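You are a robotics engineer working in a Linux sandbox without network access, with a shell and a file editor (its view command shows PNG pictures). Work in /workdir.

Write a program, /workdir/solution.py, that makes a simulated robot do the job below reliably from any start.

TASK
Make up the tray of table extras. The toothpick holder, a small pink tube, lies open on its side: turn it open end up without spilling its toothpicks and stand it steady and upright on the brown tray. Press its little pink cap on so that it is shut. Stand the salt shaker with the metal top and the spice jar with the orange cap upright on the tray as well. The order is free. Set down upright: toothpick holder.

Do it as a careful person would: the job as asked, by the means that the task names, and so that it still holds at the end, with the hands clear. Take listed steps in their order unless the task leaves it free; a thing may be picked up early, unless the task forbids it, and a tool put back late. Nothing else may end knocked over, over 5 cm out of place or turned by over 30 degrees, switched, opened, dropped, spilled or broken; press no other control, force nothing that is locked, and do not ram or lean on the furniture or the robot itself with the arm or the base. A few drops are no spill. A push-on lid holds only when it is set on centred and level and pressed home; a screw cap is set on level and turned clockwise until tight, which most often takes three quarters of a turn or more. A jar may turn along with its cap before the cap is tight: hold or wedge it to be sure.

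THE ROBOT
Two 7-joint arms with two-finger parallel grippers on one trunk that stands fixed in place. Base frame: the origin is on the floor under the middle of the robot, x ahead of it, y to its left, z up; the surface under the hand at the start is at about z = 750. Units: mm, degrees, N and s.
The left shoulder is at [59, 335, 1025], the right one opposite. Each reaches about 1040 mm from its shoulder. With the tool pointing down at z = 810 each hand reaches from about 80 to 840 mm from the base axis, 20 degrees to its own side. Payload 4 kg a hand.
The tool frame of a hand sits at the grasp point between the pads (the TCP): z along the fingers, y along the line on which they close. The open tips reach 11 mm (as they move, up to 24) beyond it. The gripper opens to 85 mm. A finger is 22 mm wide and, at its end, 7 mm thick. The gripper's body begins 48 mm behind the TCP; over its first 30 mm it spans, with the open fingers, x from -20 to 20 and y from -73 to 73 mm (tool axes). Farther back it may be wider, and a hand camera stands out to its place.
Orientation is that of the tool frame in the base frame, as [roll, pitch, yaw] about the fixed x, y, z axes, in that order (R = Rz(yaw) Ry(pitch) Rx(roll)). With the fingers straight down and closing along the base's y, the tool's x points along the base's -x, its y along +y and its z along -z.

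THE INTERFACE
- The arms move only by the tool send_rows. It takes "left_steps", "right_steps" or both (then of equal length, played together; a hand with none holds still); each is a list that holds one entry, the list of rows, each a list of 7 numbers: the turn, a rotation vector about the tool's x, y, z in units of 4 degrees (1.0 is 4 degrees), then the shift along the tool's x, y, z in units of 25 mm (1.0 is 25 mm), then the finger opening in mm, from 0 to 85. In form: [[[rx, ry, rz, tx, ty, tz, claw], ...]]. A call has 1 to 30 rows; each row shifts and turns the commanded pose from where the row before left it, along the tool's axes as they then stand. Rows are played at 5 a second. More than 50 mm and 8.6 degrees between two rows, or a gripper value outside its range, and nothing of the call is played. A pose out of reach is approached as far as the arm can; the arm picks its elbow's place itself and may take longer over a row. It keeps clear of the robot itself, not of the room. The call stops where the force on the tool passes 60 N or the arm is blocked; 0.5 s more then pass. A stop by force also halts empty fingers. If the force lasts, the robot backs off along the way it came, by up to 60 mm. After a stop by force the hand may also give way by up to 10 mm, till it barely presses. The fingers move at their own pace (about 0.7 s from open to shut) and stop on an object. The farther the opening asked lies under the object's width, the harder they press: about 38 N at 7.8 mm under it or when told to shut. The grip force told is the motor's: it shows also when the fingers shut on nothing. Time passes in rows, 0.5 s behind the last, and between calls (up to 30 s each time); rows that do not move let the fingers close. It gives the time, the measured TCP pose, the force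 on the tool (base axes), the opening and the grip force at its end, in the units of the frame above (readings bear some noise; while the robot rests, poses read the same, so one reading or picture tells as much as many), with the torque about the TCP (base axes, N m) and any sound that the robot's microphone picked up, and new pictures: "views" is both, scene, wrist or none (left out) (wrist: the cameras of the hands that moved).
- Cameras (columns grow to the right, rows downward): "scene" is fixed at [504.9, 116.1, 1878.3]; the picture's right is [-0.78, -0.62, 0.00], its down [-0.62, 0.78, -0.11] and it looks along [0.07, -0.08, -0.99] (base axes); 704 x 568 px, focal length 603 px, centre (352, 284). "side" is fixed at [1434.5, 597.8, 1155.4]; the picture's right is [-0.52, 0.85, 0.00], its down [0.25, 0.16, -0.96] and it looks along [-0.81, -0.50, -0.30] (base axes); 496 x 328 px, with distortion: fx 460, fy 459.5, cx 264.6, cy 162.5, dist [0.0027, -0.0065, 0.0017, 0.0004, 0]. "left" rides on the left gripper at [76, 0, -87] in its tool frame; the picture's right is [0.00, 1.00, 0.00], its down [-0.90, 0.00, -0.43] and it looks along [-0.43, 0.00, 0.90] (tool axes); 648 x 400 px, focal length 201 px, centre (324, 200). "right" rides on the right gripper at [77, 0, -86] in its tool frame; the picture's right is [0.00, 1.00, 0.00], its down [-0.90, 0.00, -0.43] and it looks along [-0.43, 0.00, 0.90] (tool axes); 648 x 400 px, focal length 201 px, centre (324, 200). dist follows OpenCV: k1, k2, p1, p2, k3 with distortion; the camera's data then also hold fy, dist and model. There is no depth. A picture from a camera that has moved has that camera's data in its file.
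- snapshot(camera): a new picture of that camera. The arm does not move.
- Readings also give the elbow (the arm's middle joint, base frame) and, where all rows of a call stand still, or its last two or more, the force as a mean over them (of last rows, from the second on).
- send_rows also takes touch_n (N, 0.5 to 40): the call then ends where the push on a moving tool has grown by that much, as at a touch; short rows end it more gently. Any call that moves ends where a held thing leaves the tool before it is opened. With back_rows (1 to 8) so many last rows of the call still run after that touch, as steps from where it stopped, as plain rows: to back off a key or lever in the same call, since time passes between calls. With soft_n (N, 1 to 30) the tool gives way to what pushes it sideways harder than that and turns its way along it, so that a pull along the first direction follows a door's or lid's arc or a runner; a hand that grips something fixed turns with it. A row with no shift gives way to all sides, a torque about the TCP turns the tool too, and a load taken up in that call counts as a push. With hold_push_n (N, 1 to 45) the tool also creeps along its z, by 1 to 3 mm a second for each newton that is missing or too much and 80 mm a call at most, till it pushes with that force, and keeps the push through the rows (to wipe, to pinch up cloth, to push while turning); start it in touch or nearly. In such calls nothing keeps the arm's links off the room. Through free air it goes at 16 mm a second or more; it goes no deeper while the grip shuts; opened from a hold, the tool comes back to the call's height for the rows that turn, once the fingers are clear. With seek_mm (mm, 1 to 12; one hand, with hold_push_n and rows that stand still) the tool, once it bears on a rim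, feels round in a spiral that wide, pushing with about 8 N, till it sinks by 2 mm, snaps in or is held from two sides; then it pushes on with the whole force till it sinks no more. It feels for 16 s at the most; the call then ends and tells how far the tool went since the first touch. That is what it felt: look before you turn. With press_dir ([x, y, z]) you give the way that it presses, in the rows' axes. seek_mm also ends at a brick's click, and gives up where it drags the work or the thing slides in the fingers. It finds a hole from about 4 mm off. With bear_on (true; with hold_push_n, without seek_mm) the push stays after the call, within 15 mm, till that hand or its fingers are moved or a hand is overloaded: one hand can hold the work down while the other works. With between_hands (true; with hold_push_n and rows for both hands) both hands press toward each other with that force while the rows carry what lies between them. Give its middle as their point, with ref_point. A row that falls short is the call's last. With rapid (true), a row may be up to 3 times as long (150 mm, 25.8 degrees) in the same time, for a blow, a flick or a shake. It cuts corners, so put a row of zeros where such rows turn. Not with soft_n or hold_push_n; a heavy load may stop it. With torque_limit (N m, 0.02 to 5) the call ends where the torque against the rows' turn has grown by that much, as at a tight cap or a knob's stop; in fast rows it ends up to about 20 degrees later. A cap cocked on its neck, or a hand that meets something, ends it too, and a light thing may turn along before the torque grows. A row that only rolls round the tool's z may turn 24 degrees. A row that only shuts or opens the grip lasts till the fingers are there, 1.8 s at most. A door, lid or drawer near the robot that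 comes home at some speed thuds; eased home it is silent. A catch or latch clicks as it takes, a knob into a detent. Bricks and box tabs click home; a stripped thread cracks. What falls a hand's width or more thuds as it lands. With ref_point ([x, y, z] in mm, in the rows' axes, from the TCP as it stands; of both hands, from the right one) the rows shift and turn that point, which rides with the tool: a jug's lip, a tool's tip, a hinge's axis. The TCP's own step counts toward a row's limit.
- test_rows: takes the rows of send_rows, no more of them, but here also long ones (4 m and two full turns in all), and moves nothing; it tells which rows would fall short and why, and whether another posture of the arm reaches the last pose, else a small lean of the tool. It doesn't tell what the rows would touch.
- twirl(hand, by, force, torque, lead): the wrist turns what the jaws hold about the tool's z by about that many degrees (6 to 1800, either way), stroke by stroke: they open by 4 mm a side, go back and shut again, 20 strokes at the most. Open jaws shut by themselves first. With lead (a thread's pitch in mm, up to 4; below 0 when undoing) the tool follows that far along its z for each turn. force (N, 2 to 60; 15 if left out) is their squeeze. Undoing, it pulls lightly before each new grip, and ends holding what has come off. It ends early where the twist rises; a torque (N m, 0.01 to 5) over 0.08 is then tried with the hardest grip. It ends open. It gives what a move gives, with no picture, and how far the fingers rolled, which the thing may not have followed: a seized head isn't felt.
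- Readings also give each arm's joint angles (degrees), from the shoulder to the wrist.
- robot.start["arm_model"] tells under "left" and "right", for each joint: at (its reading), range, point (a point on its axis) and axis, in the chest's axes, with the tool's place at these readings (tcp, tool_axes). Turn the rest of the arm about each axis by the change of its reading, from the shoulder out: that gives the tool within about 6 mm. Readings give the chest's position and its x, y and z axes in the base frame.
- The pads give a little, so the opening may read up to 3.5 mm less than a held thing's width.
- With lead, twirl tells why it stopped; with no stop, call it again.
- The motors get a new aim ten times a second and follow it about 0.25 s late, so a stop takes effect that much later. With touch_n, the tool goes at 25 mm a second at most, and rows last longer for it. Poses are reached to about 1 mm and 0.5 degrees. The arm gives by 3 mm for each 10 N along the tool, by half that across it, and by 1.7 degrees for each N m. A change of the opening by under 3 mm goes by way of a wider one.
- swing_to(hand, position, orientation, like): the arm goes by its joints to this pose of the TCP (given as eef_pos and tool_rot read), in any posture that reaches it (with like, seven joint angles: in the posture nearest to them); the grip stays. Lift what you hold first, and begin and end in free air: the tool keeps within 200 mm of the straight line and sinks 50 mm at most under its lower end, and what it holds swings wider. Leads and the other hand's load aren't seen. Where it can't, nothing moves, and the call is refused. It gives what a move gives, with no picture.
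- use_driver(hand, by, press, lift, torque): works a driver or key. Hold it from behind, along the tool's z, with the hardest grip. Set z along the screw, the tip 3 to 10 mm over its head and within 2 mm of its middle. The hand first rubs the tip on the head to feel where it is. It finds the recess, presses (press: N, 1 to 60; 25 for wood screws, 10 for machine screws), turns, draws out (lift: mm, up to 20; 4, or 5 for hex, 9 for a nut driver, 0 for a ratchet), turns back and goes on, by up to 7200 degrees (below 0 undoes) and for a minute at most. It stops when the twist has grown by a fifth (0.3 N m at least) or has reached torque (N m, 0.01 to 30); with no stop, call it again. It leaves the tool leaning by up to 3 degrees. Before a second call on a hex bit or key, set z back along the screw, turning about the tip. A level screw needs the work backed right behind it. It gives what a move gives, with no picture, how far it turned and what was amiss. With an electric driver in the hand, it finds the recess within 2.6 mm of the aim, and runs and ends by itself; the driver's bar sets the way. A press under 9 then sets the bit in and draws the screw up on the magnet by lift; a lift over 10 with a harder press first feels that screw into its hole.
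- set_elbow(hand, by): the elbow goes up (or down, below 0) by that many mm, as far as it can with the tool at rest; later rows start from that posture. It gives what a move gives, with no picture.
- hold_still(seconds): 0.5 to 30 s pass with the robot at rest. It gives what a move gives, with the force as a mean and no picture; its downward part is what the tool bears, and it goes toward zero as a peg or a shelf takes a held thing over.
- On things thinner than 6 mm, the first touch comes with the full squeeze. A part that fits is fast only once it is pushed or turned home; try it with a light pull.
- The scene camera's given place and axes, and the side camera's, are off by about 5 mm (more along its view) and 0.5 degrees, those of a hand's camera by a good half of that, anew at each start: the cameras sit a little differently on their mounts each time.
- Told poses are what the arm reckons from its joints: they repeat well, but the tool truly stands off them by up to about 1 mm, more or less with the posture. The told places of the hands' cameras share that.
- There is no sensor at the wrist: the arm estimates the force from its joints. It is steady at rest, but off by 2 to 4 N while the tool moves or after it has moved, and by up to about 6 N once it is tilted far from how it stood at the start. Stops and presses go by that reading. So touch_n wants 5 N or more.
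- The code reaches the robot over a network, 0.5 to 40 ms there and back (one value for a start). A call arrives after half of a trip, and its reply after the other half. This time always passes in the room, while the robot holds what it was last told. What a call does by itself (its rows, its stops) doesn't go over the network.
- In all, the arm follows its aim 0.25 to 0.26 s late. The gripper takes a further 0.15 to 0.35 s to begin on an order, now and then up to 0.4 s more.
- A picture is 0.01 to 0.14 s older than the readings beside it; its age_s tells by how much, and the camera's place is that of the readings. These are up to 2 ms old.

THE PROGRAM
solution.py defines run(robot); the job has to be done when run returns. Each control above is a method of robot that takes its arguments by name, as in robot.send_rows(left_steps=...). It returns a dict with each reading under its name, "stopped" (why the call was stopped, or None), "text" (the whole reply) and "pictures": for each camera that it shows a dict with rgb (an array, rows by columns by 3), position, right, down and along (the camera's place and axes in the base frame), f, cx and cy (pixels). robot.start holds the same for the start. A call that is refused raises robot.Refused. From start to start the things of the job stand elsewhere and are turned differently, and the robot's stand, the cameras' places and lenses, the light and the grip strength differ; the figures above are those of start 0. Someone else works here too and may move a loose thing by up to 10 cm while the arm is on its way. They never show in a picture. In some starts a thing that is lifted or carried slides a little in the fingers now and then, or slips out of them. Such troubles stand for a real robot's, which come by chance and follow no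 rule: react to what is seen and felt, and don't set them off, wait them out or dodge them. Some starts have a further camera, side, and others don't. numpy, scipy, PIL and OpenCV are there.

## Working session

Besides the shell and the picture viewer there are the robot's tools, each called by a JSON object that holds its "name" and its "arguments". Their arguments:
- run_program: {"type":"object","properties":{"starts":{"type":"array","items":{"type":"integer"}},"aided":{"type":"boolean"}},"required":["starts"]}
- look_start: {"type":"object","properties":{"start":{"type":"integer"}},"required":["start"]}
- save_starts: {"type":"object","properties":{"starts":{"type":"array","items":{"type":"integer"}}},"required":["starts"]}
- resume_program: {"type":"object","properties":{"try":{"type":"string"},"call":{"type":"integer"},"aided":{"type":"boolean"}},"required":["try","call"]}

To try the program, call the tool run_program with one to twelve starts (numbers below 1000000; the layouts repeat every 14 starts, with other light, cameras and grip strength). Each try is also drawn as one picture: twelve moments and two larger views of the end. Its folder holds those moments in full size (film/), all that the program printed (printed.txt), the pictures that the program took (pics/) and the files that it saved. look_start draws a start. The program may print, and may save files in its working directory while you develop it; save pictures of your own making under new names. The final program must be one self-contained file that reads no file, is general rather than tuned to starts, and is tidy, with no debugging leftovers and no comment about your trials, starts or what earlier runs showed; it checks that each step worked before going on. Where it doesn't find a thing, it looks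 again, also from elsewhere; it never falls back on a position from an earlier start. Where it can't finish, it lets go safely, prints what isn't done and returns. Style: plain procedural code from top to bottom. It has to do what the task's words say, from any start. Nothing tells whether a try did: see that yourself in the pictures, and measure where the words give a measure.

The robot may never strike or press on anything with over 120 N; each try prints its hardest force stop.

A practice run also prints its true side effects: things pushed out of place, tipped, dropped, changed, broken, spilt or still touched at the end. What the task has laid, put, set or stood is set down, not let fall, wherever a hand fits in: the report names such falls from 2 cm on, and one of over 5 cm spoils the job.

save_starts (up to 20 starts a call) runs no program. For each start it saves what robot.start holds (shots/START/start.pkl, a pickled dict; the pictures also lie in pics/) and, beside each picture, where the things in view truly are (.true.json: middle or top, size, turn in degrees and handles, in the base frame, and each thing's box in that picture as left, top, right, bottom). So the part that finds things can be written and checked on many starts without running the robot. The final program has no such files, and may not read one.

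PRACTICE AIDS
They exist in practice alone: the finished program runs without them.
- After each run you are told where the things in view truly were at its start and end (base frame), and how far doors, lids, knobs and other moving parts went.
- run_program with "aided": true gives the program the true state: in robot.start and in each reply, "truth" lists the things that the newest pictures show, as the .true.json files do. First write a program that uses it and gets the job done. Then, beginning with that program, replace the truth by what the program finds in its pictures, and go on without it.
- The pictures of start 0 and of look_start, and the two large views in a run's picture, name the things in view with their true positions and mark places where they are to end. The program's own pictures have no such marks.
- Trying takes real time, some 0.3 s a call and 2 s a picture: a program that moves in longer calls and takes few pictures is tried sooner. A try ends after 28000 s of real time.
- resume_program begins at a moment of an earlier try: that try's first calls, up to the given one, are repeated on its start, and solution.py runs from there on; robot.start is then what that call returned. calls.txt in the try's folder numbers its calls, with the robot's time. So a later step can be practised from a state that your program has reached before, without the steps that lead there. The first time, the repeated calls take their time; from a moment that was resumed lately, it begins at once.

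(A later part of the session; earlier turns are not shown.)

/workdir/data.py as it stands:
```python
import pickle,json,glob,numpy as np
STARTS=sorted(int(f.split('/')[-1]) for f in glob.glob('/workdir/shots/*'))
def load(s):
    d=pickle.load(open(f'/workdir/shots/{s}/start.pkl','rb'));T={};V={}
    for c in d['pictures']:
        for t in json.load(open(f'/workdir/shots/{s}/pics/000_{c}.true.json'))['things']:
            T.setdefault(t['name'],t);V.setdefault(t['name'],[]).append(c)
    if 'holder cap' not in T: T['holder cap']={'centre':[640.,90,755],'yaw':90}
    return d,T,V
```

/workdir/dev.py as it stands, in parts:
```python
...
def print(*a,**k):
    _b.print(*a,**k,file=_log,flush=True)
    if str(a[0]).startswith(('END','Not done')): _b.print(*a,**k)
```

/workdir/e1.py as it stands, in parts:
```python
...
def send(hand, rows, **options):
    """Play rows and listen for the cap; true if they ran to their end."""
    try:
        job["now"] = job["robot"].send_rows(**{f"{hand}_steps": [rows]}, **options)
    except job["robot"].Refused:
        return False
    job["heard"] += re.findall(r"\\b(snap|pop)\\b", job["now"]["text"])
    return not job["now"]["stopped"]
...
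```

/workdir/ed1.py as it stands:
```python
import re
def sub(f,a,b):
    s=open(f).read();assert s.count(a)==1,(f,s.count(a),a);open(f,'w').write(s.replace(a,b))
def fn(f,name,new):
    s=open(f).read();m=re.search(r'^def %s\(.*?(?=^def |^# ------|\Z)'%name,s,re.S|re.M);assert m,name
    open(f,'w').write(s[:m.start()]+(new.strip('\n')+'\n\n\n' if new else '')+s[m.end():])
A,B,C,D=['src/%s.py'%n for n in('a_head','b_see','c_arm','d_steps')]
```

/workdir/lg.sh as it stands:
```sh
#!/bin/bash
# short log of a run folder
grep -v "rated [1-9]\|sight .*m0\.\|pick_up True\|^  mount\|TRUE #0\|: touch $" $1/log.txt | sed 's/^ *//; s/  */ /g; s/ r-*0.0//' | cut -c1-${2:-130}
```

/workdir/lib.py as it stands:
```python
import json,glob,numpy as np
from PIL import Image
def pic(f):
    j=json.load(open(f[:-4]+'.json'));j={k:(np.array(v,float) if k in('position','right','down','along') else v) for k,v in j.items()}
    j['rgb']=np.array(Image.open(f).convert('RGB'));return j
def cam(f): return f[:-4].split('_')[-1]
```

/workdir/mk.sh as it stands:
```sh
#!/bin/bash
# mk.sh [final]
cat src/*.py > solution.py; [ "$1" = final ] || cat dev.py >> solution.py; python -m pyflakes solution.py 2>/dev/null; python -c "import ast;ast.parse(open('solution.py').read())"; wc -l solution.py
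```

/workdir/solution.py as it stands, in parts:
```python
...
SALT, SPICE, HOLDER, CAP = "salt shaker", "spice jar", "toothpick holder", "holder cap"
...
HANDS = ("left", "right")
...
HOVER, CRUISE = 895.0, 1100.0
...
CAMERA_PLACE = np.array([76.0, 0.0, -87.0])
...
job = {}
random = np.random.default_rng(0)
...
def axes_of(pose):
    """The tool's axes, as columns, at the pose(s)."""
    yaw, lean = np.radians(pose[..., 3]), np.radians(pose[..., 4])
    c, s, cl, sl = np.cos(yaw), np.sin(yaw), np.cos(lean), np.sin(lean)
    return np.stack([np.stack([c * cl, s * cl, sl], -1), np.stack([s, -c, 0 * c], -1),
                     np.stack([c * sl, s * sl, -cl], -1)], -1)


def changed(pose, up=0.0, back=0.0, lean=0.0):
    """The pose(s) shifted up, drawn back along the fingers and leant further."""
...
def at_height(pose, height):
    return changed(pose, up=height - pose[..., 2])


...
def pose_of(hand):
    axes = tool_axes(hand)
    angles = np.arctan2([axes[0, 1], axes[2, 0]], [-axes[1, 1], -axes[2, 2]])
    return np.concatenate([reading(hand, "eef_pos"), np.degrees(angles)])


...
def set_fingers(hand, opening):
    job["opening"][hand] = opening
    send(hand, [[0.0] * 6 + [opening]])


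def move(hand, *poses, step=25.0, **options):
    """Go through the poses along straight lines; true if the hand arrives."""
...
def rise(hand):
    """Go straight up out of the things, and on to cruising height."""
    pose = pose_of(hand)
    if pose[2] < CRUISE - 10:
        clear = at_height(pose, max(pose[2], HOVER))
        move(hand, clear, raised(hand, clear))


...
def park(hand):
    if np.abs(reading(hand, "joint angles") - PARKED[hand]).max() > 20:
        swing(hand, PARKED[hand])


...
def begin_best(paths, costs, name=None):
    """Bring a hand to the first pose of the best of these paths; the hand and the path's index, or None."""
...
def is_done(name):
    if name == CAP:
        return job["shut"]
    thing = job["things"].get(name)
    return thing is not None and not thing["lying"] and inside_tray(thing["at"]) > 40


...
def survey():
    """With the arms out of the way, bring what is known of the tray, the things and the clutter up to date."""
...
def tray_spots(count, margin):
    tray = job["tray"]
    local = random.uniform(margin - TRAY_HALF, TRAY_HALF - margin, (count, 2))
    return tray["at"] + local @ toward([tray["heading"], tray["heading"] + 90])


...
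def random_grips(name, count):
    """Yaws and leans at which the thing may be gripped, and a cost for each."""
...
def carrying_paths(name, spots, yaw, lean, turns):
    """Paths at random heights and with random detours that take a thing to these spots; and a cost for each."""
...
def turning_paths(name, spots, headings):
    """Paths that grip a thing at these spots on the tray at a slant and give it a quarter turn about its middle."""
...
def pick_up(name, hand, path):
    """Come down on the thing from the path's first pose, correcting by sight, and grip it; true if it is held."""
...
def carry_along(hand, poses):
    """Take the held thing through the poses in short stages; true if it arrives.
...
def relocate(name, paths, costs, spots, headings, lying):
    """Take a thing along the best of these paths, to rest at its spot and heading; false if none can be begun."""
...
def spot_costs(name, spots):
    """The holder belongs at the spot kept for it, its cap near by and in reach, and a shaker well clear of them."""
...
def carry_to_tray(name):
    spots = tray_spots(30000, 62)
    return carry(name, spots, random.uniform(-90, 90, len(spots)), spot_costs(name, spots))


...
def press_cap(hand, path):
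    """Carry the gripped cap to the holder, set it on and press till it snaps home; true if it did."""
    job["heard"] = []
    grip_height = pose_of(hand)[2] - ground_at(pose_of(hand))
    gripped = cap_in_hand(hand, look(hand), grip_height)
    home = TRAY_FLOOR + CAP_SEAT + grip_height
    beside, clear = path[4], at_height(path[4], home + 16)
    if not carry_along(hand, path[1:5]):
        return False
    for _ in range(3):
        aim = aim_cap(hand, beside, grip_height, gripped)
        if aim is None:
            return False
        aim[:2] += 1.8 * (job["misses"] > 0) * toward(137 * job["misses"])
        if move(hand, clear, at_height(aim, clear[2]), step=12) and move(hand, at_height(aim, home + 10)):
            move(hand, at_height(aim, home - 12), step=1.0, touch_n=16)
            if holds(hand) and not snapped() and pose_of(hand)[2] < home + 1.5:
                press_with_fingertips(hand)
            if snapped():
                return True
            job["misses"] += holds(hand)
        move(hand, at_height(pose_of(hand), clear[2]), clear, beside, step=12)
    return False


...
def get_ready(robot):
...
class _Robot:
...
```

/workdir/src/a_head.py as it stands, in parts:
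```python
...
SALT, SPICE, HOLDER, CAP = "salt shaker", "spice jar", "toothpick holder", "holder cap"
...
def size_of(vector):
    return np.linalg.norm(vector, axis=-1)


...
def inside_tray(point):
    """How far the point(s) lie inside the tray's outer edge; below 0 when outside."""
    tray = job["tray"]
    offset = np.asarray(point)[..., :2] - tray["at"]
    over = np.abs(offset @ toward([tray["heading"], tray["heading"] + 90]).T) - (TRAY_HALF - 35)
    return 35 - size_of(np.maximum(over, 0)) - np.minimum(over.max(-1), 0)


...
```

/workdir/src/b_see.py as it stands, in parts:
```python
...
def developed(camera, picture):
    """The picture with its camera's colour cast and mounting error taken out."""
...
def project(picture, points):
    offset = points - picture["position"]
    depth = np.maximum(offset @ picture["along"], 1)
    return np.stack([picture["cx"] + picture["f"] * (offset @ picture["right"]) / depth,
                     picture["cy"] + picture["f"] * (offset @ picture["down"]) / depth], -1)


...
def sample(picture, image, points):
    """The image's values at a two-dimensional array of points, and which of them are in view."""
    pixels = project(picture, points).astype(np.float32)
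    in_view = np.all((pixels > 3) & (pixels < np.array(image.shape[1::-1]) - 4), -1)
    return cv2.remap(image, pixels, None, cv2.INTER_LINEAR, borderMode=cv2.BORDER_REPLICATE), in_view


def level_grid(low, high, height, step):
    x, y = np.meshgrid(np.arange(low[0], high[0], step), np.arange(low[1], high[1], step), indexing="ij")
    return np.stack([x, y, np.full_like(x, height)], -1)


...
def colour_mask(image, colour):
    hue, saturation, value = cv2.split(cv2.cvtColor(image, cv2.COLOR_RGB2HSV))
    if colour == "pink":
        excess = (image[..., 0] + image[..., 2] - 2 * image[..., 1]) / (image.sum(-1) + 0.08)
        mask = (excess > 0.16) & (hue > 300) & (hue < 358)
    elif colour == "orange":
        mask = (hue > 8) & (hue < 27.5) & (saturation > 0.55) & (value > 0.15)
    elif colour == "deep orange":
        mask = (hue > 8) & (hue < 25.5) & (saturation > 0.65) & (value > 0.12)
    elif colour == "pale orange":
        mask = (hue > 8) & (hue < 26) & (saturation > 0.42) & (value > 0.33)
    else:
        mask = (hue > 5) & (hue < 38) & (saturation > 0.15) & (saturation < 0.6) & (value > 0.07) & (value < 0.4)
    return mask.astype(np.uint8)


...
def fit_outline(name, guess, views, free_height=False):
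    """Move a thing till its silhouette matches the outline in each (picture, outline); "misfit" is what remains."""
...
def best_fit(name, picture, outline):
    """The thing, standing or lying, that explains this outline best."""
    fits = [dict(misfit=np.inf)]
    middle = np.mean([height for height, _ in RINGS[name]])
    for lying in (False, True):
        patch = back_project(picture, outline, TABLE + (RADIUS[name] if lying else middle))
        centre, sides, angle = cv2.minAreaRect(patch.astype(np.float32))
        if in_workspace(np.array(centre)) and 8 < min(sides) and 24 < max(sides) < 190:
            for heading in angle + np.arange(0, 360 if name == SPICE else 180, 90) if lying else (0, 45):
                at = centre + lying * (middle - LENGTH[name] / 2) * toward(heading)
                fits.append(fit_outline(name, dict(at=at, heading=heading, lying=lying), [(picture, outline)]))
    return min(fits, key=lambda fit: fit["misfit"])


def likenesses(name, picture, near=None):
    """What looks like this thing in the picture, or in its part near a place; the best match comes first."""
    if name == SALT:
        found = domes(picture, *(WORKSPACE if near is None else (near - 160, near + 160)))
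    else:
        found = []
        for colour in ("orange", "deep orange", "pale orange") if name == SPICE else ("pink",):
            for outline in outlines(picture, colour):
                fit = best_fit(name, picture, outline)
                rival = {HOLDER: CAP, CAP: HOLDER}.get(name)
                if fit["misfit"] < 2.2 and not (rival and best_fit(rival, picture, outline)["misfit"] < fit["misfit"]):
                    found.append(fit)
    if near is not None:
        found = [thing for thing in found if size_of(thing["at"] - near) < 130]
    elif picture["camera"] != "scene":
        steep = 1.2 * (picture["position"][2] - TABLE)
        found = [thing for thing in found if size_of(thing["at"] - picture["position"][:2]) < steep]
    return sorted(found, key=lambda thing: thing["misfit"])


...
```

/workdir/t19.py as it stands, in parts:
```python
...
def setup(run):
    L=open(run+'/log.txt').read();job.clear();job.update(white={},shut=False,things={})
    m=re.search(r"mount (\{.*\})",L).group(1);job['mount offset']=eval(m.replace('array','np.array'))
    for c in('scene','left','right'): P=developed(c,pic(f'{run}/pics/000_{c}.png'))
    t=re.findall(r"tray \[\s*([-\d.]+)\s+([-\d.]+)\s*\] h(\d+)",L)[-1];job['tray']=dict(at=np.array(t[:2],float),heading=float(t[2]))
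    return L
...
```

View /workdir/v/m.png

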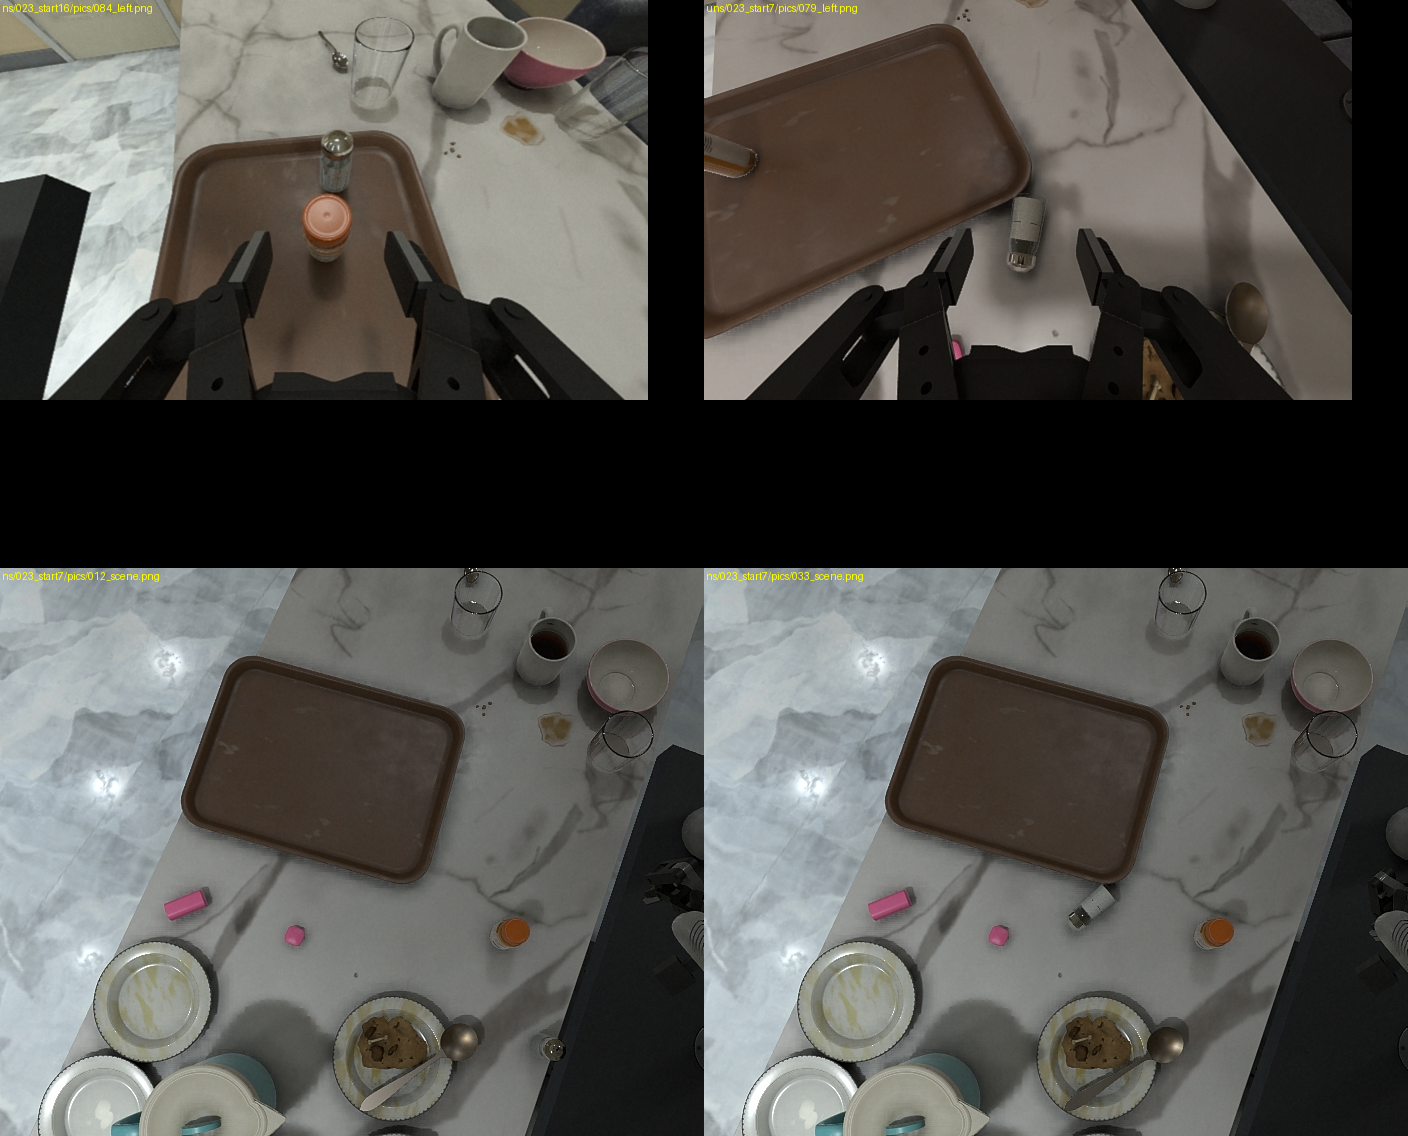

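```bash
cd /workdir && for f in runs/0{17,19,20,22,23}_*/log.txt; do grep -H -B2 -A2 "held thing left" $f | grep -v "^--" | sed 's/runs\///; s/\/log.txt[-:]/ /; s/  */ /g; s/send_rows//; s/F \[.*//' | cut -c1-105; done 2>/dev/null | head -60; for r in runs/023_start{12,20,22,23,24,25}; do echo $r $(grep -c ADVANCE $r/log.txt) adv, $(grep -c REFUSED $r/log.txt) ref, $(grep -c "FINGERTIPS" $r/log.txt) tips, $(grep -c "None" $r/log.txt) none, $(grep -c "pick_up False" $r/log.txt) pf; done
```

```text
017_start21 #46 t90 pick_up True [ 560.4 -233. 780.9 104.2 49.9] w 28.8
017_start21 TRUE #54 t97 cap 562 -230 765 28 y 105.0
017_start21 #55 t99  r [ 553.4 -199.1 795.8] 
017_start21 TRUE #55 t99 cap 567 -246 759 0 y 106.0
017_start21 T holder cap []
017_start21 INHAND #94 cap [ 4. 0.5 23.7] tilt 90 w 28.8 at [ 563. -247. 769.]
017_start21 #94 t170 pick_up True [ 567.3 -267.2 781.3 103. 49.7] w 28.8
017_start21 #96 t172  r [ 567.5 -267.2 824.4] 
017_start21 TRUE #96 t172 cap 566 -243 768 90 y -166.0
017_start21 T holder cap []
020_start10 INHAND #18 salt [-24.5 0.3 37. ] tilt 4 w 33.1 at [984. -43. 796.]
020_start10 TRUE #31 t61 salt 681 88 802 11 y -61.0
020_start10 #32 t63  r [660.3 114.7 872.1] 
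020_start10 TRUE #32 t63 salt 674 87 798 0 y -58.0
020_start10 #36 t70 ADVANCE spice [985.3 81. ] h-3 m0.61 r-0.0
020_start12 INHAND #17 salt [-19.1 -0. 40.3] tilt 0 w 33.4 at [581. 173. 794.]
020_start12 TRUE #33 t56 salt 751 -276 798 0 y 172.0
020_start12 #34 t58  r [ 765.1 -302.8 872.7] 
020_start12 #38 t65 ADVANCE spice None
020_start12 #38 t65 SEARCH spice jar
020_start13 #16 t45 pick_up True [846.5 9.9 804.4 28.6 33.2] w 37.9
020_start13 INHAND #19 salt [-15.3 0.9 44.2] tilt 1 w 33.2 at [806. 54. 794.]
020_start13 #21 t52  r [769.4 67.9 872.5] 
020_start13 TRUE #21 t52 salt 790 66 794 0 y 157.0
020_start13 #22 t53  r [769.5 67.9 872.2] 
020_start13 #24 t57 ADVANCE salt [788.5 67. ] h0 m0.05 r0.0
020_start13 rated 389 ok 4.5s cost 7.5 l q[17, 39, 0, 46, -8, 73, 20] pick [788, 67, 804, -36, 24] put [5
020_start19 #105 t233 pick_up True [ 433.6 -206.4 779.9 -134.2 23.9] w 28.9
020_start19 TRUE #107 t235 holder 444 -185 792 68 y -125.0
020_start19 #108 t236  l [ 464.2 -152.2 813.6] 
020_start19 TRUE #108 t236 holder 423 -143 765 91 y -44.0
020_start19 TRUE #109 t239 holder 425 -144 764 90 y -43.0
020_start7 cap in hand 0.3 line 0.05
020_start7 #263 t459 aim [ 569.6 -201. 810.4 96.6 0. ] holder [ 569.6 -200.7] h367 m0.35 r0.0
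020_start7 #264 t461  r [ 572.3 -232.4 856. ] 
020_start7 TRUE #264 t461 cap 666 -214 759 0 y -72.0
020_start7 #266 t464 aim None holder [ 569.6 -200.7] h367 m0.35 r0.0
023_start7 TRUE #21 t46 salt 357 104 792 52 y -163.0
023_start7 TRUE #21 t46 cap 640 90 755 0 y 90.0
023_start7 #22 t47  r [337.8 65.3 857.3] 
023_start7 TRUE #22 t47 salt 461 35 769 93 y 137.0
023_start7 TRUE #23 t48 salt 519 -5 769 93 y -39.0
runs/023_start12 8 adv, 29 ref, 0 tips, 5 none, 2 pf
runs/023_start20 6 adv, 0 ref, 1 tips, 1 none, 0 pf
runs/023_start22 5 adv, 0 ref, 0 tips, 0 none, 0 pf
runs/023_start23 7 adv, 0 ref, 1 tips, 1 none, 1 pf
runs/023_start24 6 adv, 0 ref, 0 tips, 0 none, 1 pf
runs/023_start25 5 adv, 0 ref, 0 tips, 0 none, 0 pf
```

```bash
cd /workdir && rm -f v/m.png; cat > t21.py <<'EOF'
from t19 import *
run='runs/023_start7';L=setup(run);c=np.array([519,-5,769.]);ims=[]
for f in sorted(glob.glob(run+'/pics/*.png'))[7:]:
    if cam(f)=='side':continue
    P=developed(cam(f),pic(f));px=project(P,c)
    if not(60<px[0]<590 and 40<px[1]<(500 if cam(f)=='scene' else 260)) or (cam(f)=='scene' and ims) or (cam(f)!='scene' and size_of(P['position']-c)>330):continue
    g=level_grid(c[:2]-70,c[:2]+70,771,.5);v=sample(P,P['image'],g)[0]
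    ims.append(np.clip(v*300,0,255).astype(np.uint8));print(f[-14:],P['position'].round())
P=developed('left',pic('runs/020_start19/pics/021_left.png'))
Image.fromarray(np.hstack(ims[:4])).save('v/m.png')
EOF
python t21.py; python - <<'EOF'
import json,glob
for t in json.load(open(glob.glob('/workdir/shots/0/pics/*scene*.true.json')[0])):
    if isinstance(t,dict) and ('salt' in t['name'] or 'spice' in t['name']):print(t)
EOF
```

```text
/033_scene.png [ 517.  138. 1857.]
s/079_left.png [ 526.   20. 1009.]
s/089_left.png [ 529.   28. 1009.]
/098_right.png [ 532.   52. 1009.]
/105_right.png [ 568.   55. 1000.]
/112_right.png [ 565.   57. 1001.]
/118_right.png [ 564.   37. 1005.]
s/127_left.png [ 524.   16. 1010.]
s/136_left.png [ 519.    8. 1009.]
s/145_left.png [ 524.   19. 1010.]
s/147_left.png [529.  15. 965.]
/154_right.png [ 559.   45. 1006.]
/161_right.png [ 560.   53. 1003.]
/167_right.png [ 548.   62. 1004.]
/173_right.png [ 548.   60. 1005.]
/179_right.png [ 570.   43. 1002.]
/185_right.png [580.  50. 998.]
s/269_left.png [ 624. -179.  980.]
/276_right.png [ 624. -179.  984.]
/288_right.png [ 683. -169.  902.]
```

View /workdir/v/m.png

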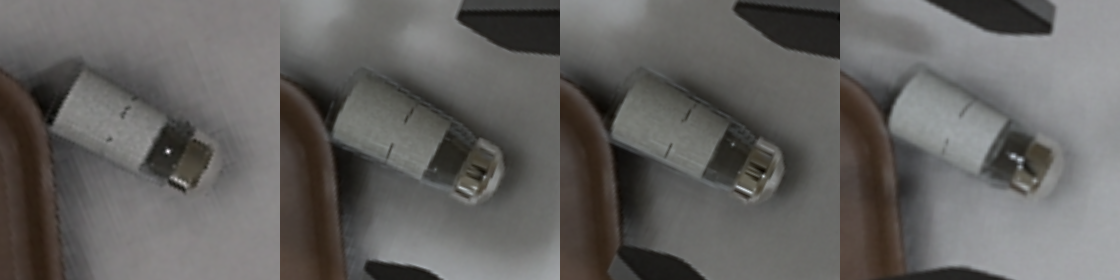

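```bash
cd /workdir && cat > t22.py <<'EOF'
# spice on the tray in pictures of earlier runs
import t19
from t19 import *
def two(run):
    L=setup(run)
    s=[np.array(x,float) for x in re.findall(r"sight spice \[\s*([-\d.]+)\s+([-\d.]+)\s*\] h",L)]
    s=[x for x in s if inside_tray(x)>30]
    if '023_start16' in run:s=[np.array([539.,259])]
    if not s:return []
    at=s[-1];out=[];fs=sorted(glob.glob(run+'/pics/*.png'));seen=False;ns=0
    for k,f in enumerate(fs[7:]):
        c=cam(f)
        if c=='side':continue
        P=developed(c,pic(f));px=project(P,np.array([*at,845]))
        if c!='scene' and not(100<px[0]<550 and 30<px[1]<222 and size_of(P['position'][:2]-at)<170):continue
        if c=='scene' and ns>2:continue
        F=likenesses(SPICE,P,at);g=[t for t in F if size_of(t['at']-at)<60]
        if not seen and not g:continue
        seen=True;ns+=c=='scene'
        out.append((f,F[0]['misfit'] if F else 9,bool(F and F[0]['lying']),size_of(F[0]['at']-at) if F else 99))
    return out
if __name__=='__main__':
    from multiprocessing import Pool
    R=sum(Pool(2).map(two,sorted(glob.glob('runs/02[0234]_*'))),[])
    print(len(R),np.percentile([r[1] for r in R],[10,50,90,97]))
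    for r in R:
        if r[1]>1.1 or r[2] or r[3]>14:print(r[0][5:],'%.2f %s %.0f'%r[1:])
EOF
time python t22.py; python - <<'EOF'
from t19 import *
L=setup('runs/023_start16');P=developed('left',pic('runs/023_start16/pics/084_left.png'));h=cv2.cvtColor(cv2.GaussianBlur(P['image'],(0,0),1),cv2.COLOR_RGB2HSV)
for n,(x,y) in dict(top=(327,208),top2=(318,218),side=(327,241),body=(327,253),tray=(260,190),table=(470,200)).items():print(n,h[y,x])
EOF
```

```text
127 [0.31 0.61 1.05 1.27]
020_start10/pics/115_scene.png 1.25 True 50
020_start10/pics/116_scene.png 1.21 True 50
020_start10/pics/117_scene.png 1.27 True 50
020_start6/pics/488_left.png 1.42 True 12
023_start16/pics/084_left.png 1.58 True 42
023_start20/pics/148_left.png 1.30 False 1
023_start23/pics/081_left.png 1.48 True 17
023_start23/pics/086_scene.png 1.06 True 3
023_start23/pics/096_scene.png 1.10 True 3
023_start23/pics/149_scene.png 1.09 True 3
top [10.71  0.23  0.79]
top2 [14.73  0.3   0.74]
side [21.8   0.76  0.39]
body [22.92  0.38  0.37]
tray [22.64  0.3   0.36]
table [256.05   0.01   0.69]
real	0m49.349s
user	1m20.721s
sys	0m13.358s
```

```bash
cd /workdir && rm -f v/m.png; cat > t23.py <<'EOF'
from t19 import *
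ims=[]
for f,at in (('020_start10/pics/115_scene.png',(498,342)),('020_start6/pics/488_left.png',None),('023_start20/pics/148_left.png',None),('023_start23/pics/081_left.png',None),('023_start23/pics/086_scene.png',None)):
    run='runs/'+f.split('/')[0];L=setup(run);P=developed(cam(f),pic('runs/'+f))
    if at is None: at=[x for x in [np.array(x,float) for x in re.findall(r"sight spice \[\s*([-\d.]+)\s+([-\d.]+)\s*\] h",L)] if inside_tray(x)>30][-1]
    x,y=project(P,np.array([*at,835.])).astype(int);r=25 if 'scene' in f else 45
    im=P['image'][y-r:y+r,x-r:x+r];im=cv2.resize(im,(220,220),interpolation=cv2.INTER_CUBIC);h=cv2.cvtColor(np.clip(im,0,9),cv2.COLOR_RGB2HSV)
    m=np.stack([colour_mask(im,c) for c in('orange','deep orange','pale orange')],-1)*255
    ims.append(np.vstack([np.clip(im*290,0,255).astype(np.uint8),m.astype(np.uint8)]));print(f,h[110,110],h[95,110])
Image.fromarray(np.hstack(ims)).save('v/m.png')
EOF
python t23.py
```

```text
020_start10/pics/115_scene.png [16.6   0.41  0.52] [16.77  0.43  0.51]
020_start6/pics/488_left.png [17.84  0.44  0.55] [17.98  0.46  0.53]
023_start20/pics/148_left.png [23.74  0.8   0.46] [24.11  0.85  0.39]
023_start23/pics/081_left.png [17.95  0.52  0.61] [11.48  0.24  0.8 ]
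023_start23/pics/086_scene.png [22.4   0.76  0.53] [22.77  0.71  0.56]
```

View /workdir/v/m.png

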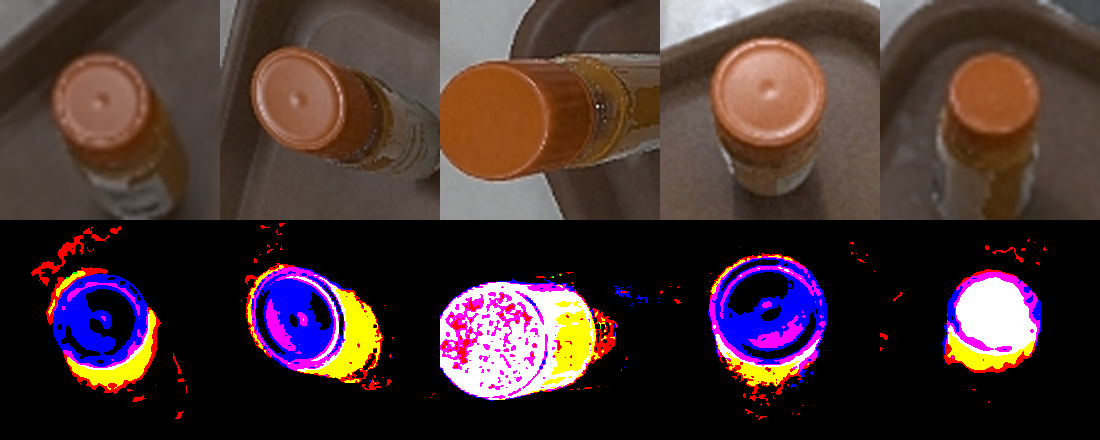

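```bash
cd /workdir && python t7.py 2>&1 | grep -i "spice" | cut -c1-150 > v/before.txt; cat > e2.py <<'EOF'
from ed1 import *
sub(B,'''    elif colour == "deep orange":
        mask = (hue > 8) & (hue < 25.5) & (saturation > 0.65) & (value > 0.12)
    elif colour == "pale orange":
        mask = (hue > 8) & (hue < 26) & (saturation > 0.42) & (value > 0.33)
''','''    elif colour in ("deep orange", "glossy orange"):
        mask = (hue > 8) & (hue < 25.5) & (saturation > 0.65) & (value > 0.12)
        if colour == "glossy orange":
            mask |= (hue > 3) & (hue < 25) & (saturation > np.interp(value, [0.33, 0.4, 0.5, 0.7], [1, 0.42, 0.3, 0.15]))
''')
sub(B,'("orange", "deep orange", "pale orange")','("orange", "deep orange", "glossy orange")')
sub(B,'''                fits.append(fit_outline(name, dict(at=at, heading=heading, lying=lying), [(picture, outline)]))
''','''                fits.append(fit_outline(name, dict(at=at, heading=heading, lying=lying), [(picture, outline)]))
                fits[-1]["misfit"] += 0.4 * (lying and name == SPICE)
''')
EOF
python e2.py; python t7.py 2>&1 | grep -i "spice" | cut -c1-150 > v/after.txt; cat v/before.txt; echo; cat v/after.txt; python t22.py
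```

```text
21 ('spice jar', 'left', 'false first', ([ 301.9, -128.5]), True, (1.9), [])
39 ('spice jar', 'scene', 'lying?') ('salt shaker', 'left', 'false first', ([589., 451.]), False, (0.32), [])
('spice jar', True) 60 [ 0.94  7.48 14.2  19.33] [0.32 0.56 0.82 1.41]
('spice jar', 'false', True) 5 [1.12 1.38 1.91 2.02]
('spice jar', False) 9 [ 1.58  3.34 11.29 13.29] [0.47 1.06 1.29 1.55]
('spice jar', 'false', False) 1 [1.9 1.9 1.9 1.9]

21 ('spice jar', 'left', 'lying?')
('spice jar', True) 60 [ 2.39  7.1  13.69 17.38] [0.32 0.7  0.95 1.09]
('spice jar', False) 10 [ 1.58  4.69 13.71 17.43] [0.58 1.13 1.7  1.82]
('spice jar', 'false', True) 5 [1.52 1.88 2.05 2.15]
127 [0.37 0.52 0.82 1.1 ]
020_start8/pics/098_scene.png 1.24 False 2
020_start8/pics/145_scene.png 1.16 False 3
020_start8/pics/173_scene.png 1.19 False 3
023_start20/pics/124_left.png 1.48 False 2
```

```bash
cd /workdir && cat > x4.py <<'EOF'


def run(robot):
    import json
    R=_Robot(robot);get_ready(R)
    for hand in HANDS: rise(hand)
    survey();flip=int(abs(robot.start['pictures']['scene']['position'][2]))%2
    for k,name in enumerate((SALT,SPICE)):
        spots=tray_spots(8000,120);yaw,lean,awk=random_grips(name,len(spots))
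        paths,eff=carrying_paths(name,spots,yaw,lean,0*yaw)
        b=begin_best(paths,awk+eff+spot_costs(name,spots),name)
        if not b or not pick_up(name,b[0],paths[b[1]]): continue
        hand,path=b[0],paths[b[1]]
        if (k+flip)%2: carry_along(hand,[*path[1:5]])
        p=pose_of(hand);p=at_height(p,path[1,2]+8);move(hand,changed(p,lean=-38),step=10)
        set_fingers(hand,85.);move(hand,changed(pose_of(hand),up=100));job['things'].pop(name)
    for hand in HANDS: park(hand)
    out=[]
    def note(cam):
        r=R.snapshot(camera=cam);t={t['name']:t for t in r['truth'] if t['name'] in (SALT,SPICE)};out.append((r['pictures'][cam],cam,t));return t
    note('scene');print('T',R.T)
    for name in (SALT,SPICE):
        c=np.array(R.T[name][:3],float)
        for d in ((0,0,1),(-.4,.3,.87),(.1,-.5,.85))[:3 if name==SALT else 2]:
            count=12000;direction=np.array(d);cams=c+220*(direction+random.uniform(-.2,.2,(count,3)))
            poses=np.column_stack([cams,random.uniform(-180,180,count),random.uniform(-10,70,count)]);poses[:,:3]-=axes_of(poses)@CAMERA_PLACE
            rays=((c-cams)[:,None]@axes_of(poses))[:,0];us=(rays@[-.24,0,.97]>.955*size_of(rays))&(poses[:,2]>HOVER-10)
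            b=begin_best(poses[:,None],np.where(us,0,np.inf))
            if b: note(b[0])
    for hand in HANDS: park(hand)
    import pickle;pickle.dump((out,{k:job[k] for k in('white','mount offset','tray')},R.T),open('lying.pkl','wb'))
    print('END',R.n,R.T.get(SALT),R.T.get(SPICE))
EOF
./mk.sh && cat x4.py >> solution.py
```

```text
1213 solution.py
```

{"name": "run_program", "arguments": {"starts": [30], "aided": true}}

```text
start 30: the program ran to its end; ended at 162 s after 72 calls; force stops 0; side effects: none; picture: runs/024_start30/film.png
truly, at the start (base frame, mm): toothpick holder middle [429.0, -161.0, 764.0], turned -45.0 degrees; canteen tray middle [505.0, 202.0, 761.0], turned 82.0 degrees; salt shaker middle [781.0, 38.0, 794.0], turned 65.0 degrees; spice jar middle [940.0, 239.0, 800.0], turned -173.0 degrees; holder cap middle [610.0, -140.0, 755.0], turned -90.0 degrees; jug lid middle [632.0, -402.0, 970.0], turned 28.0 degrees; curry plate middle [446.0, -317.0, 764.0], turned -50.0 degrees; water jug middle [610.0, -414.0, 859.0], turned 28.0 degrees; chicken scrap middle [780.0, -232.0, 765.0], turned -117.0 degrees; chicken bone middle [795.0, -239.0, 766.0], turned -142.0 degrees; chicken scrap middle [801.0, -259.0, 767.0], turned -70.0 degrees; tumbler middle [680.0, 495.0, 796.0], turned -90.0 degrees; flatbread piece middle [815.0, -242.0, 758.0]; chicken scrap middle [822.0, -245.0, 765.0], turned -105.0 degrees; bread plate middle [825.0, -255.0, 764.0], turned -80.0 degrees; serving spoon middle [867.0, -257.0, 780.0], turned -125.0 degrees
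truly, at the end (base frame, mm): toothpick holder middle [429.0, -161.0, 764.0], turned -45.0 degrees; canteen tray middle [505.0, 202.0, 761.0], turned 82.0 degrees; salt shaker middle [745.0, 76.0, 794.0], turned 67.0 degrees; spice jar middle [931.0, 234.0, 800.0], turned -174.0 degrees
END 72 (745.0, 76.0, 794.0, 0) (931.0, 234.0, 800.0, 0)
```

```bash
cd /workdir && ./lg.sh runs/024_start30 140 | head -14; sed -i 's/path\[1,2\]+8);move(hand,changed(p,lean=-38),step=10)/path[1,2]+12);move(hand,changed(p,lean=-70),step=10);move(hand,changed(pose_of(hand),up=-10),step=5,touch_n=8)/; s/yaw,lean,awk=random_grips(name,len(spots))/yaw,lean,awk=random_grips(name,len(spots));lean=random.uniform(35,55,len(spots))/' x4.py; ./mk.sh && cat x4.py >> solution.py
```

```text
tray [505. 205.] h82 m0.94
INHAND #17 salt [-3.1 1.2 9.5] tilt 0 w 38.5 at [780. 37. 794.]
INHAND #20 salt [-4.9 -1. 48.2] tilt 3 w 33.1 at [744. 73. 795.]
TRUE #21 t52 salt 744 76 794 0 y 68.0
#22 t53 send_rows l [730.8 91.9 871.7] F [-0.5, 1.3, -0.6] w 0.0 stopped in row 2 (left hand): the held thing left the tool 
#23 t55 send_rows l [736.9 84.7 862.3] F [0.5, 1.7, 2.6] w 0.0 stopped in row 7 (left hand): the arm was blocked ['left hand out of reach, a
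#24 t57 send_rows l [736.8 84.5 861.1] F [-0.2, 0.6, 0.3] w 85.3 None ['stops so far: 1']
#25 t58 send_rows l [734.8 84.6 871. ] F [0.2, 0.2, -0.6] w 85.3 None ['left hand out of reach, approached as far as the arm can: row 1 (row
#26 t60 hold_still r [ 215.7 -56.9 1136.3] F [-1.0, 0.6, 0.3] w 85.3 None ['stops so far: 1']
#26 t60 MOVE SHORT [734.7 84.9 870.5 -57.4 -0.9] want [736.8 84.5 961.1 -57.3 -1.1] q [ 20.6 76.7 9.6 2.2 -8.2 101.2 37.4]
#27 t62 send_rows l [732.8 85.7 882.2] F [1.0, 1.6, 0.4] w 85.3 None ['left hand out of reach, approached as far as the arm can: row 1 (row 
#28 t64 hold_still r [ 215.7 -56.9 1136.3] F [-0.5, 0.7, 0.3] w 85.3 None ['stops so far: 1']
#28 t64 MOVE SHORT [732.8 85.7 882.2 -57.4 -0.6] want [ 581.9 142.2 1100. -57.4 -0.9] q [ 20.4 75.7 11. 2.4 -9.9 102. 37.6]
#29 t67 swing_to l [ 794.4 231.6 1109.9] F [0.0, 1.3, -1.0] w 85.3 None ['stops so far: 1']
1213 solution.py
```

```bash
cd /workdir && python - <<'EOF'
s=open('x4.py').read();a=s.index("        spots=tray_spots(8000");b=s.index("    for hand in HANDS: park(hand)\n    out")
s=s[:a]+'''        for _ in range(3):
            if name not in job['things']: survey()
            if (k+flip)%2 and not is_done(name): carry_to_tray(name);continue
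            hs=np.arange(0,360,3.);sp=np.tile(job['things'][name]['at'],(len(hs),1))
            if not relocate(name,turning_paths(name,sp,hs),random.uniform(0,5,len(hs)),sp,hs,True): carry_to_tray(name);continue
            if R.T[name][3]>60 or name not in job['things'] or job['things'][name]['lying']: break
        job['things'].pop(name,0)
'''+s[b:]
open('x4.py','w').write(s)
EOF
./mk.sh && cat x4.py >> solution.py
```

```text
1213 solution.py
```

{"name": "run_program", "arguments": {"starts": [31,33,34,36], "aided": true}}

```text
start 31: the program ran to its end; ended at 252 s after 136 calls; force stops 0; side effects: salt tipped; spice tipped; picture: runs/025_start31/film.png
truly, at the start (base frame, mm): toothpick holder middle [379.0, -161.0, 764.0], turned -45.0 degrees; canteen tray middle [520.0, 170.0, 761.0], turned -90.0 degrees; salt shaker middle [890.0, 122.0, 794.0], turned -30.0 degrees; spice jar middle [815.0, 247.0, 800.0], turned 166.0 degrees; jug lid middle [582.0, -402.0, 970.0], turned 28.0 degrees; holder cap middle [560.0, -140.0, 755.0], turned -90.0 degrees; water jug middle [560.0, -414.0, 859.0], turned 28.0 degrees; curry plate middle [396.0, -317.0, 764.0], turned -50.0 degrees; chicken scrap middle [730.0, -232.0, 765.0], turned -117.0 degrees; chicken bone middle [745.0, -239.0, 766.0], turned -142.0 degrees; chicken scrap middle [751.0, -259.0, 767.0], turned -70.0 degrees; flatbread piece middle [765.0, -242.0, 758.0]; chicken scrap middle [772.0, -245.0, 765.0], turned -105.0 degrees; bread plate middle [775.0, -255.0, 764.0], turned -80.0 degrees; tumbler middle [630.0, 495.0, 796.0], turned -90.0 degrees; lid middle [815.0, 247.0, 844.0], turned 166.0 degrees
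truly, at the end (base frame, mm): toothpick holder middle [379.0, -161.0, 764.0], turned -45.0 degrees; canteen tray middle [520.0, 170.0, 761.0], turned -90.0 degrees; salt shaker middle [518.0, 258.0, 773.0], turned 22.0 degrees; spice jar middle [611.0, 269.0, 776.0], turned 162.0 degrees
END 136 (518.0, 258.0, 773.0, 93) (611.0, 269.0, 776.0, 90)

start 33: the program ran to its end; ended at 264 s after 135 calls; force stops 0; side effects: salt tipped; spice tipped; picture: runs/025_start33/film.png
truly, at the start (base frame, mm): toothpick holder middle [429.0, -211.0, 764.0], turned -45.0 degrees; canteen tray middle [570.0, 120.0, 761.0], turned -90.0 degrees; salt shaker middle [663.0, -133.0, 794.0], turned -175.0 degrees; spice jar middle [890.0, 190.0, 800.0], turned 168.0 degrees; jug lid middle [632.0, -452.0, 970.0], turned 28.0 degrees; curry plate middle [446.0, -367.0, 764.0], turned -50.0 degrees; holder cap middle [610.0, -190.0, 755.0], turned -90.0 degrees; water jug middle [610.0, -464.0, 859.0], turned 28.0 degrees; yoghurt plate middle [446.0, -555.0, 764.0], turned -15.0 degrees; chicken scrap middle [780.0, -282.0, 765.0], turned -117.0 degrees; chicken bone middle [795.0, -289.0, 766.0], turned -142.0 degrees; chicken scrap middle [801.0, -309.0, 767.0], turned -70.0 degrees; flatbread piece middle [815.0, -292.0, 758.0]; chicken scrap middle [822.0, -295.0, 765.0], turned -105.0 degrees; bread plate middle [825.0, -305.0, 764.0], turned -80.0 degrees; jug lid middle [701.0, -620.0, 997.0], turned 2.0 degrees
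truly, at the end (base frame, mm): toothpick holder middle [429.0, -211.0, 764.0], turned -45.0 degrees; canteen tray middle [575.0, 108.0, 761.0], turned -91.0 degrees; salt shaker middle [657.0, -46.0, 773.0], turned -157.0 degrees; spice jar middle [603.0, 253.0, 775.0], turned 161.0 degrees
END 135 (657.0, -46.0, 773.0, 93) (603.0, 253.0, 775.0, 91)

start 34: the program ran to its end; ended at 281 s after 152 calls; force stops 0; side effects: spice tipped; picture: runs/025_start34/film.png
truly, at the start (base frame, mm): toothpick holder middle [379.0, -161.0, 764.0], turned -45.0 degrees; canteen tray middle [460.0, 189.0, 761.0], turned -177.0 degrees; salt shaker middle [797.0, 11.0, 794.0], turned -166.0 degrees; spice jar middle [850.0, 229.0, 800.0], turned 72.0 degrees; jug lid middle [582.0, -402.0, 970.0], turned 28.0 degrees; water jug middle [560.0, -414.0, 859.0], turned 28.0 degrees; holder cap middle [560.0, -140.0, 755.0], turned -90.0 degrees; curry plate middle [396.0, -317.0, 764.0], turned -50.0 degrees; chicken scrap middle [730.0, -232.0, 765.0], turned -117.0 degrees; chicken bone middle [745.0, -239.0, 766.0], turned -142.0 degrees; chicken scrap middle [751.0, -259.0, 767.0], turned -70.0 degrees; tumbler middle [630.0, 495.0, 796.0], turned -90.0 degrees; flatbread piece middle [765.0, -242.0, 758.0]; chicken scrap middle [772.0, -245.0, 765.0], turned -105.0 degrees; bread plate middle [775.0, -255.0, 764.0], turned -80.0 degrees; lid middle [850.0, 229.0, 844.0], turned 72.0 degrees
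truly, at the end (base frame, mm): toothpick holder middle [379.0, -161.0, 764.0], turned -45.0 degrees; canteen tray middle [460.0, 189.0, 761.0], turned -177.0 degrees; salt shaker middle [319.0, 260.0, 798.0], turned -166.0 degrees; spice jar middle [590.0, 271.0, 776.0], turned 172.0 degrees
END 152 (319.0, 260.0, 798.0, 0) (590.0, 271.0, 776.0, 90)

start 36: the program ran to its end; ended at 286 s after 153 calls; force stops 0; side effects: salt tipped; spice tipped; picture: runs/025_start36/film.png
truly, at the start (base frame, mm): toothpick holder middle [429.0, -161.0, 764.0], turned -45.0 degrees; canteen tray middle [548.0, 138.0, 761.0], turned -99.0 degrees; salt shaker middle [860.0, -83.0, 794.0], turned -143.0 degrees; spice jar middle [972.0, -82.0, 800.0], turned 146.0 degrees; jug lid middle [632.0, -402.0, 970.0], turned 28.0 degrees; holder cap middle [610.0, -140.0, 755.0], turned -90.0 degrees; curry plate middle [446.0, -317.0, 764.0], turned -50.0 degrees; water jug middle [610.0, -414.0, 859.0], turned 28.0 degrees; chicken scrap middle [780.0, -232.0, 765.0], turned -117.0 degrees; chicken bone middle [795.0, -239.0, 766.0], turned -142.0 degrees; chicken scrap middle [801.0, -259.0, 767.0], turned -70.0 degrees; flatbread piece middle [815.0, -242.0, 758.0]; tumbler middle [680.0, 495.0, 796.0], turned -90.0 degrees; chicken scrap middle [822.0, -245.0, 765.0], turned -105.0 degrees; yoghurt plate middle [446.0, -505.0, 764.0], turned -15.0 degrees; bread plate middle [825.0, -255.0, 764.0], turned -80.0 degrees
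truly, at the end (base frame, mm): toothpick holder middle [429.0, -161.0, 764.0], turned -45.0 degrees; canteen tray middle [548.0, 138.0, 761.0], turned -99.0 degrees; salt shaker middle [498.0, 296.0, 772.0], turned 166.0 degrees; spice jar middle [591.0, 276.0, 776.0], turned -176.0 degrees
END 153 (498.0, 296.0, 772.0, 93) (591.0, 276.0, 776.0, 90)
```

```bash
cd /workdir && rm -f v/m.png; cat > t24.py <<'EOF'
import pickle,t19
from t19 import *
def data():
    for run in sorted(glob.glob('runs/025_*')):
        out,J,T=pickle.load(open(run+'/lying.pkl','rb'))
        for p,c,t in out:
            job.clear();job.update(J,shut=False,things={});yield run[9:],developed(c,p),T
    run='runs/023_start7'
    for f in ('033_scene','079_left','098_right','105_right','147_left','185_right'):
        setup(run);yield 'start7',developed(f[4:],pic(f'{run}/pics/{f}.png')),{SALT:(519,-5,769,93)}
if __name__=='__main__':
    rows={}
    for r,P,T in data():
        if r=='start7':continue
        k=len(rows.setdefault(r,[]))
        for n in (SALT,SPICE) if k==0 else (SALT,) if k<5 else (SPICE,):
            c=np.array(T[n][:3],float);v=sample(P,P['image'],level_grid(c[:2]-70,c[:2]+70,c[2],.9))[0];rows[r].append(np.clip(v*300,0,255).astype(np.uint8))
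    W=max(map(len,rows.values()));Image.fromarray(np.vstack([np.hstack(v+[v[0]*0]*(W-len(v))) for v in rows.values()])).save('v/m.png')
EOF
python t24.py; ./lg.sh runs/025_start33 110 | grep -v "^INHAND" | head -12
```

```text
tray [565. 120.] h90 m0.93
rated 0 ok 0.0s 
TRUE #19 t47 salt 663 -102 816 3 y -169.0
TRUE #21 t49 salt 662 -48 798 0 y -163.0
#22 t50 send_rows l [660.2 -54.5 874.3] F [2.0, 1.3, -2.0] w 0.0 stopped in row 2 (left hand): the held thing 
#30 t69 sight salt [663. -54.] h0 m-0.02
TRUE #42 t83 tray 571 117 761 0 y -90.0
TRUE #44 t85 tray 575 108 761 0 y -91.0
TRUE #48 t92 salt 657 -46 773 93 y -157.0
#102 t186 sight spice [597.4 248.2] LYING h78 m1.65
T {'toothpick holder': (429.0, -211.0, 764.0, 90), 'canteen tray': (575.0, 108.0, 761.0, 0), 'salt shaker': (6
END 135 (657.0, -46.0, 773.0, 93) (603.0, 253.0, 775.0, 91)
```

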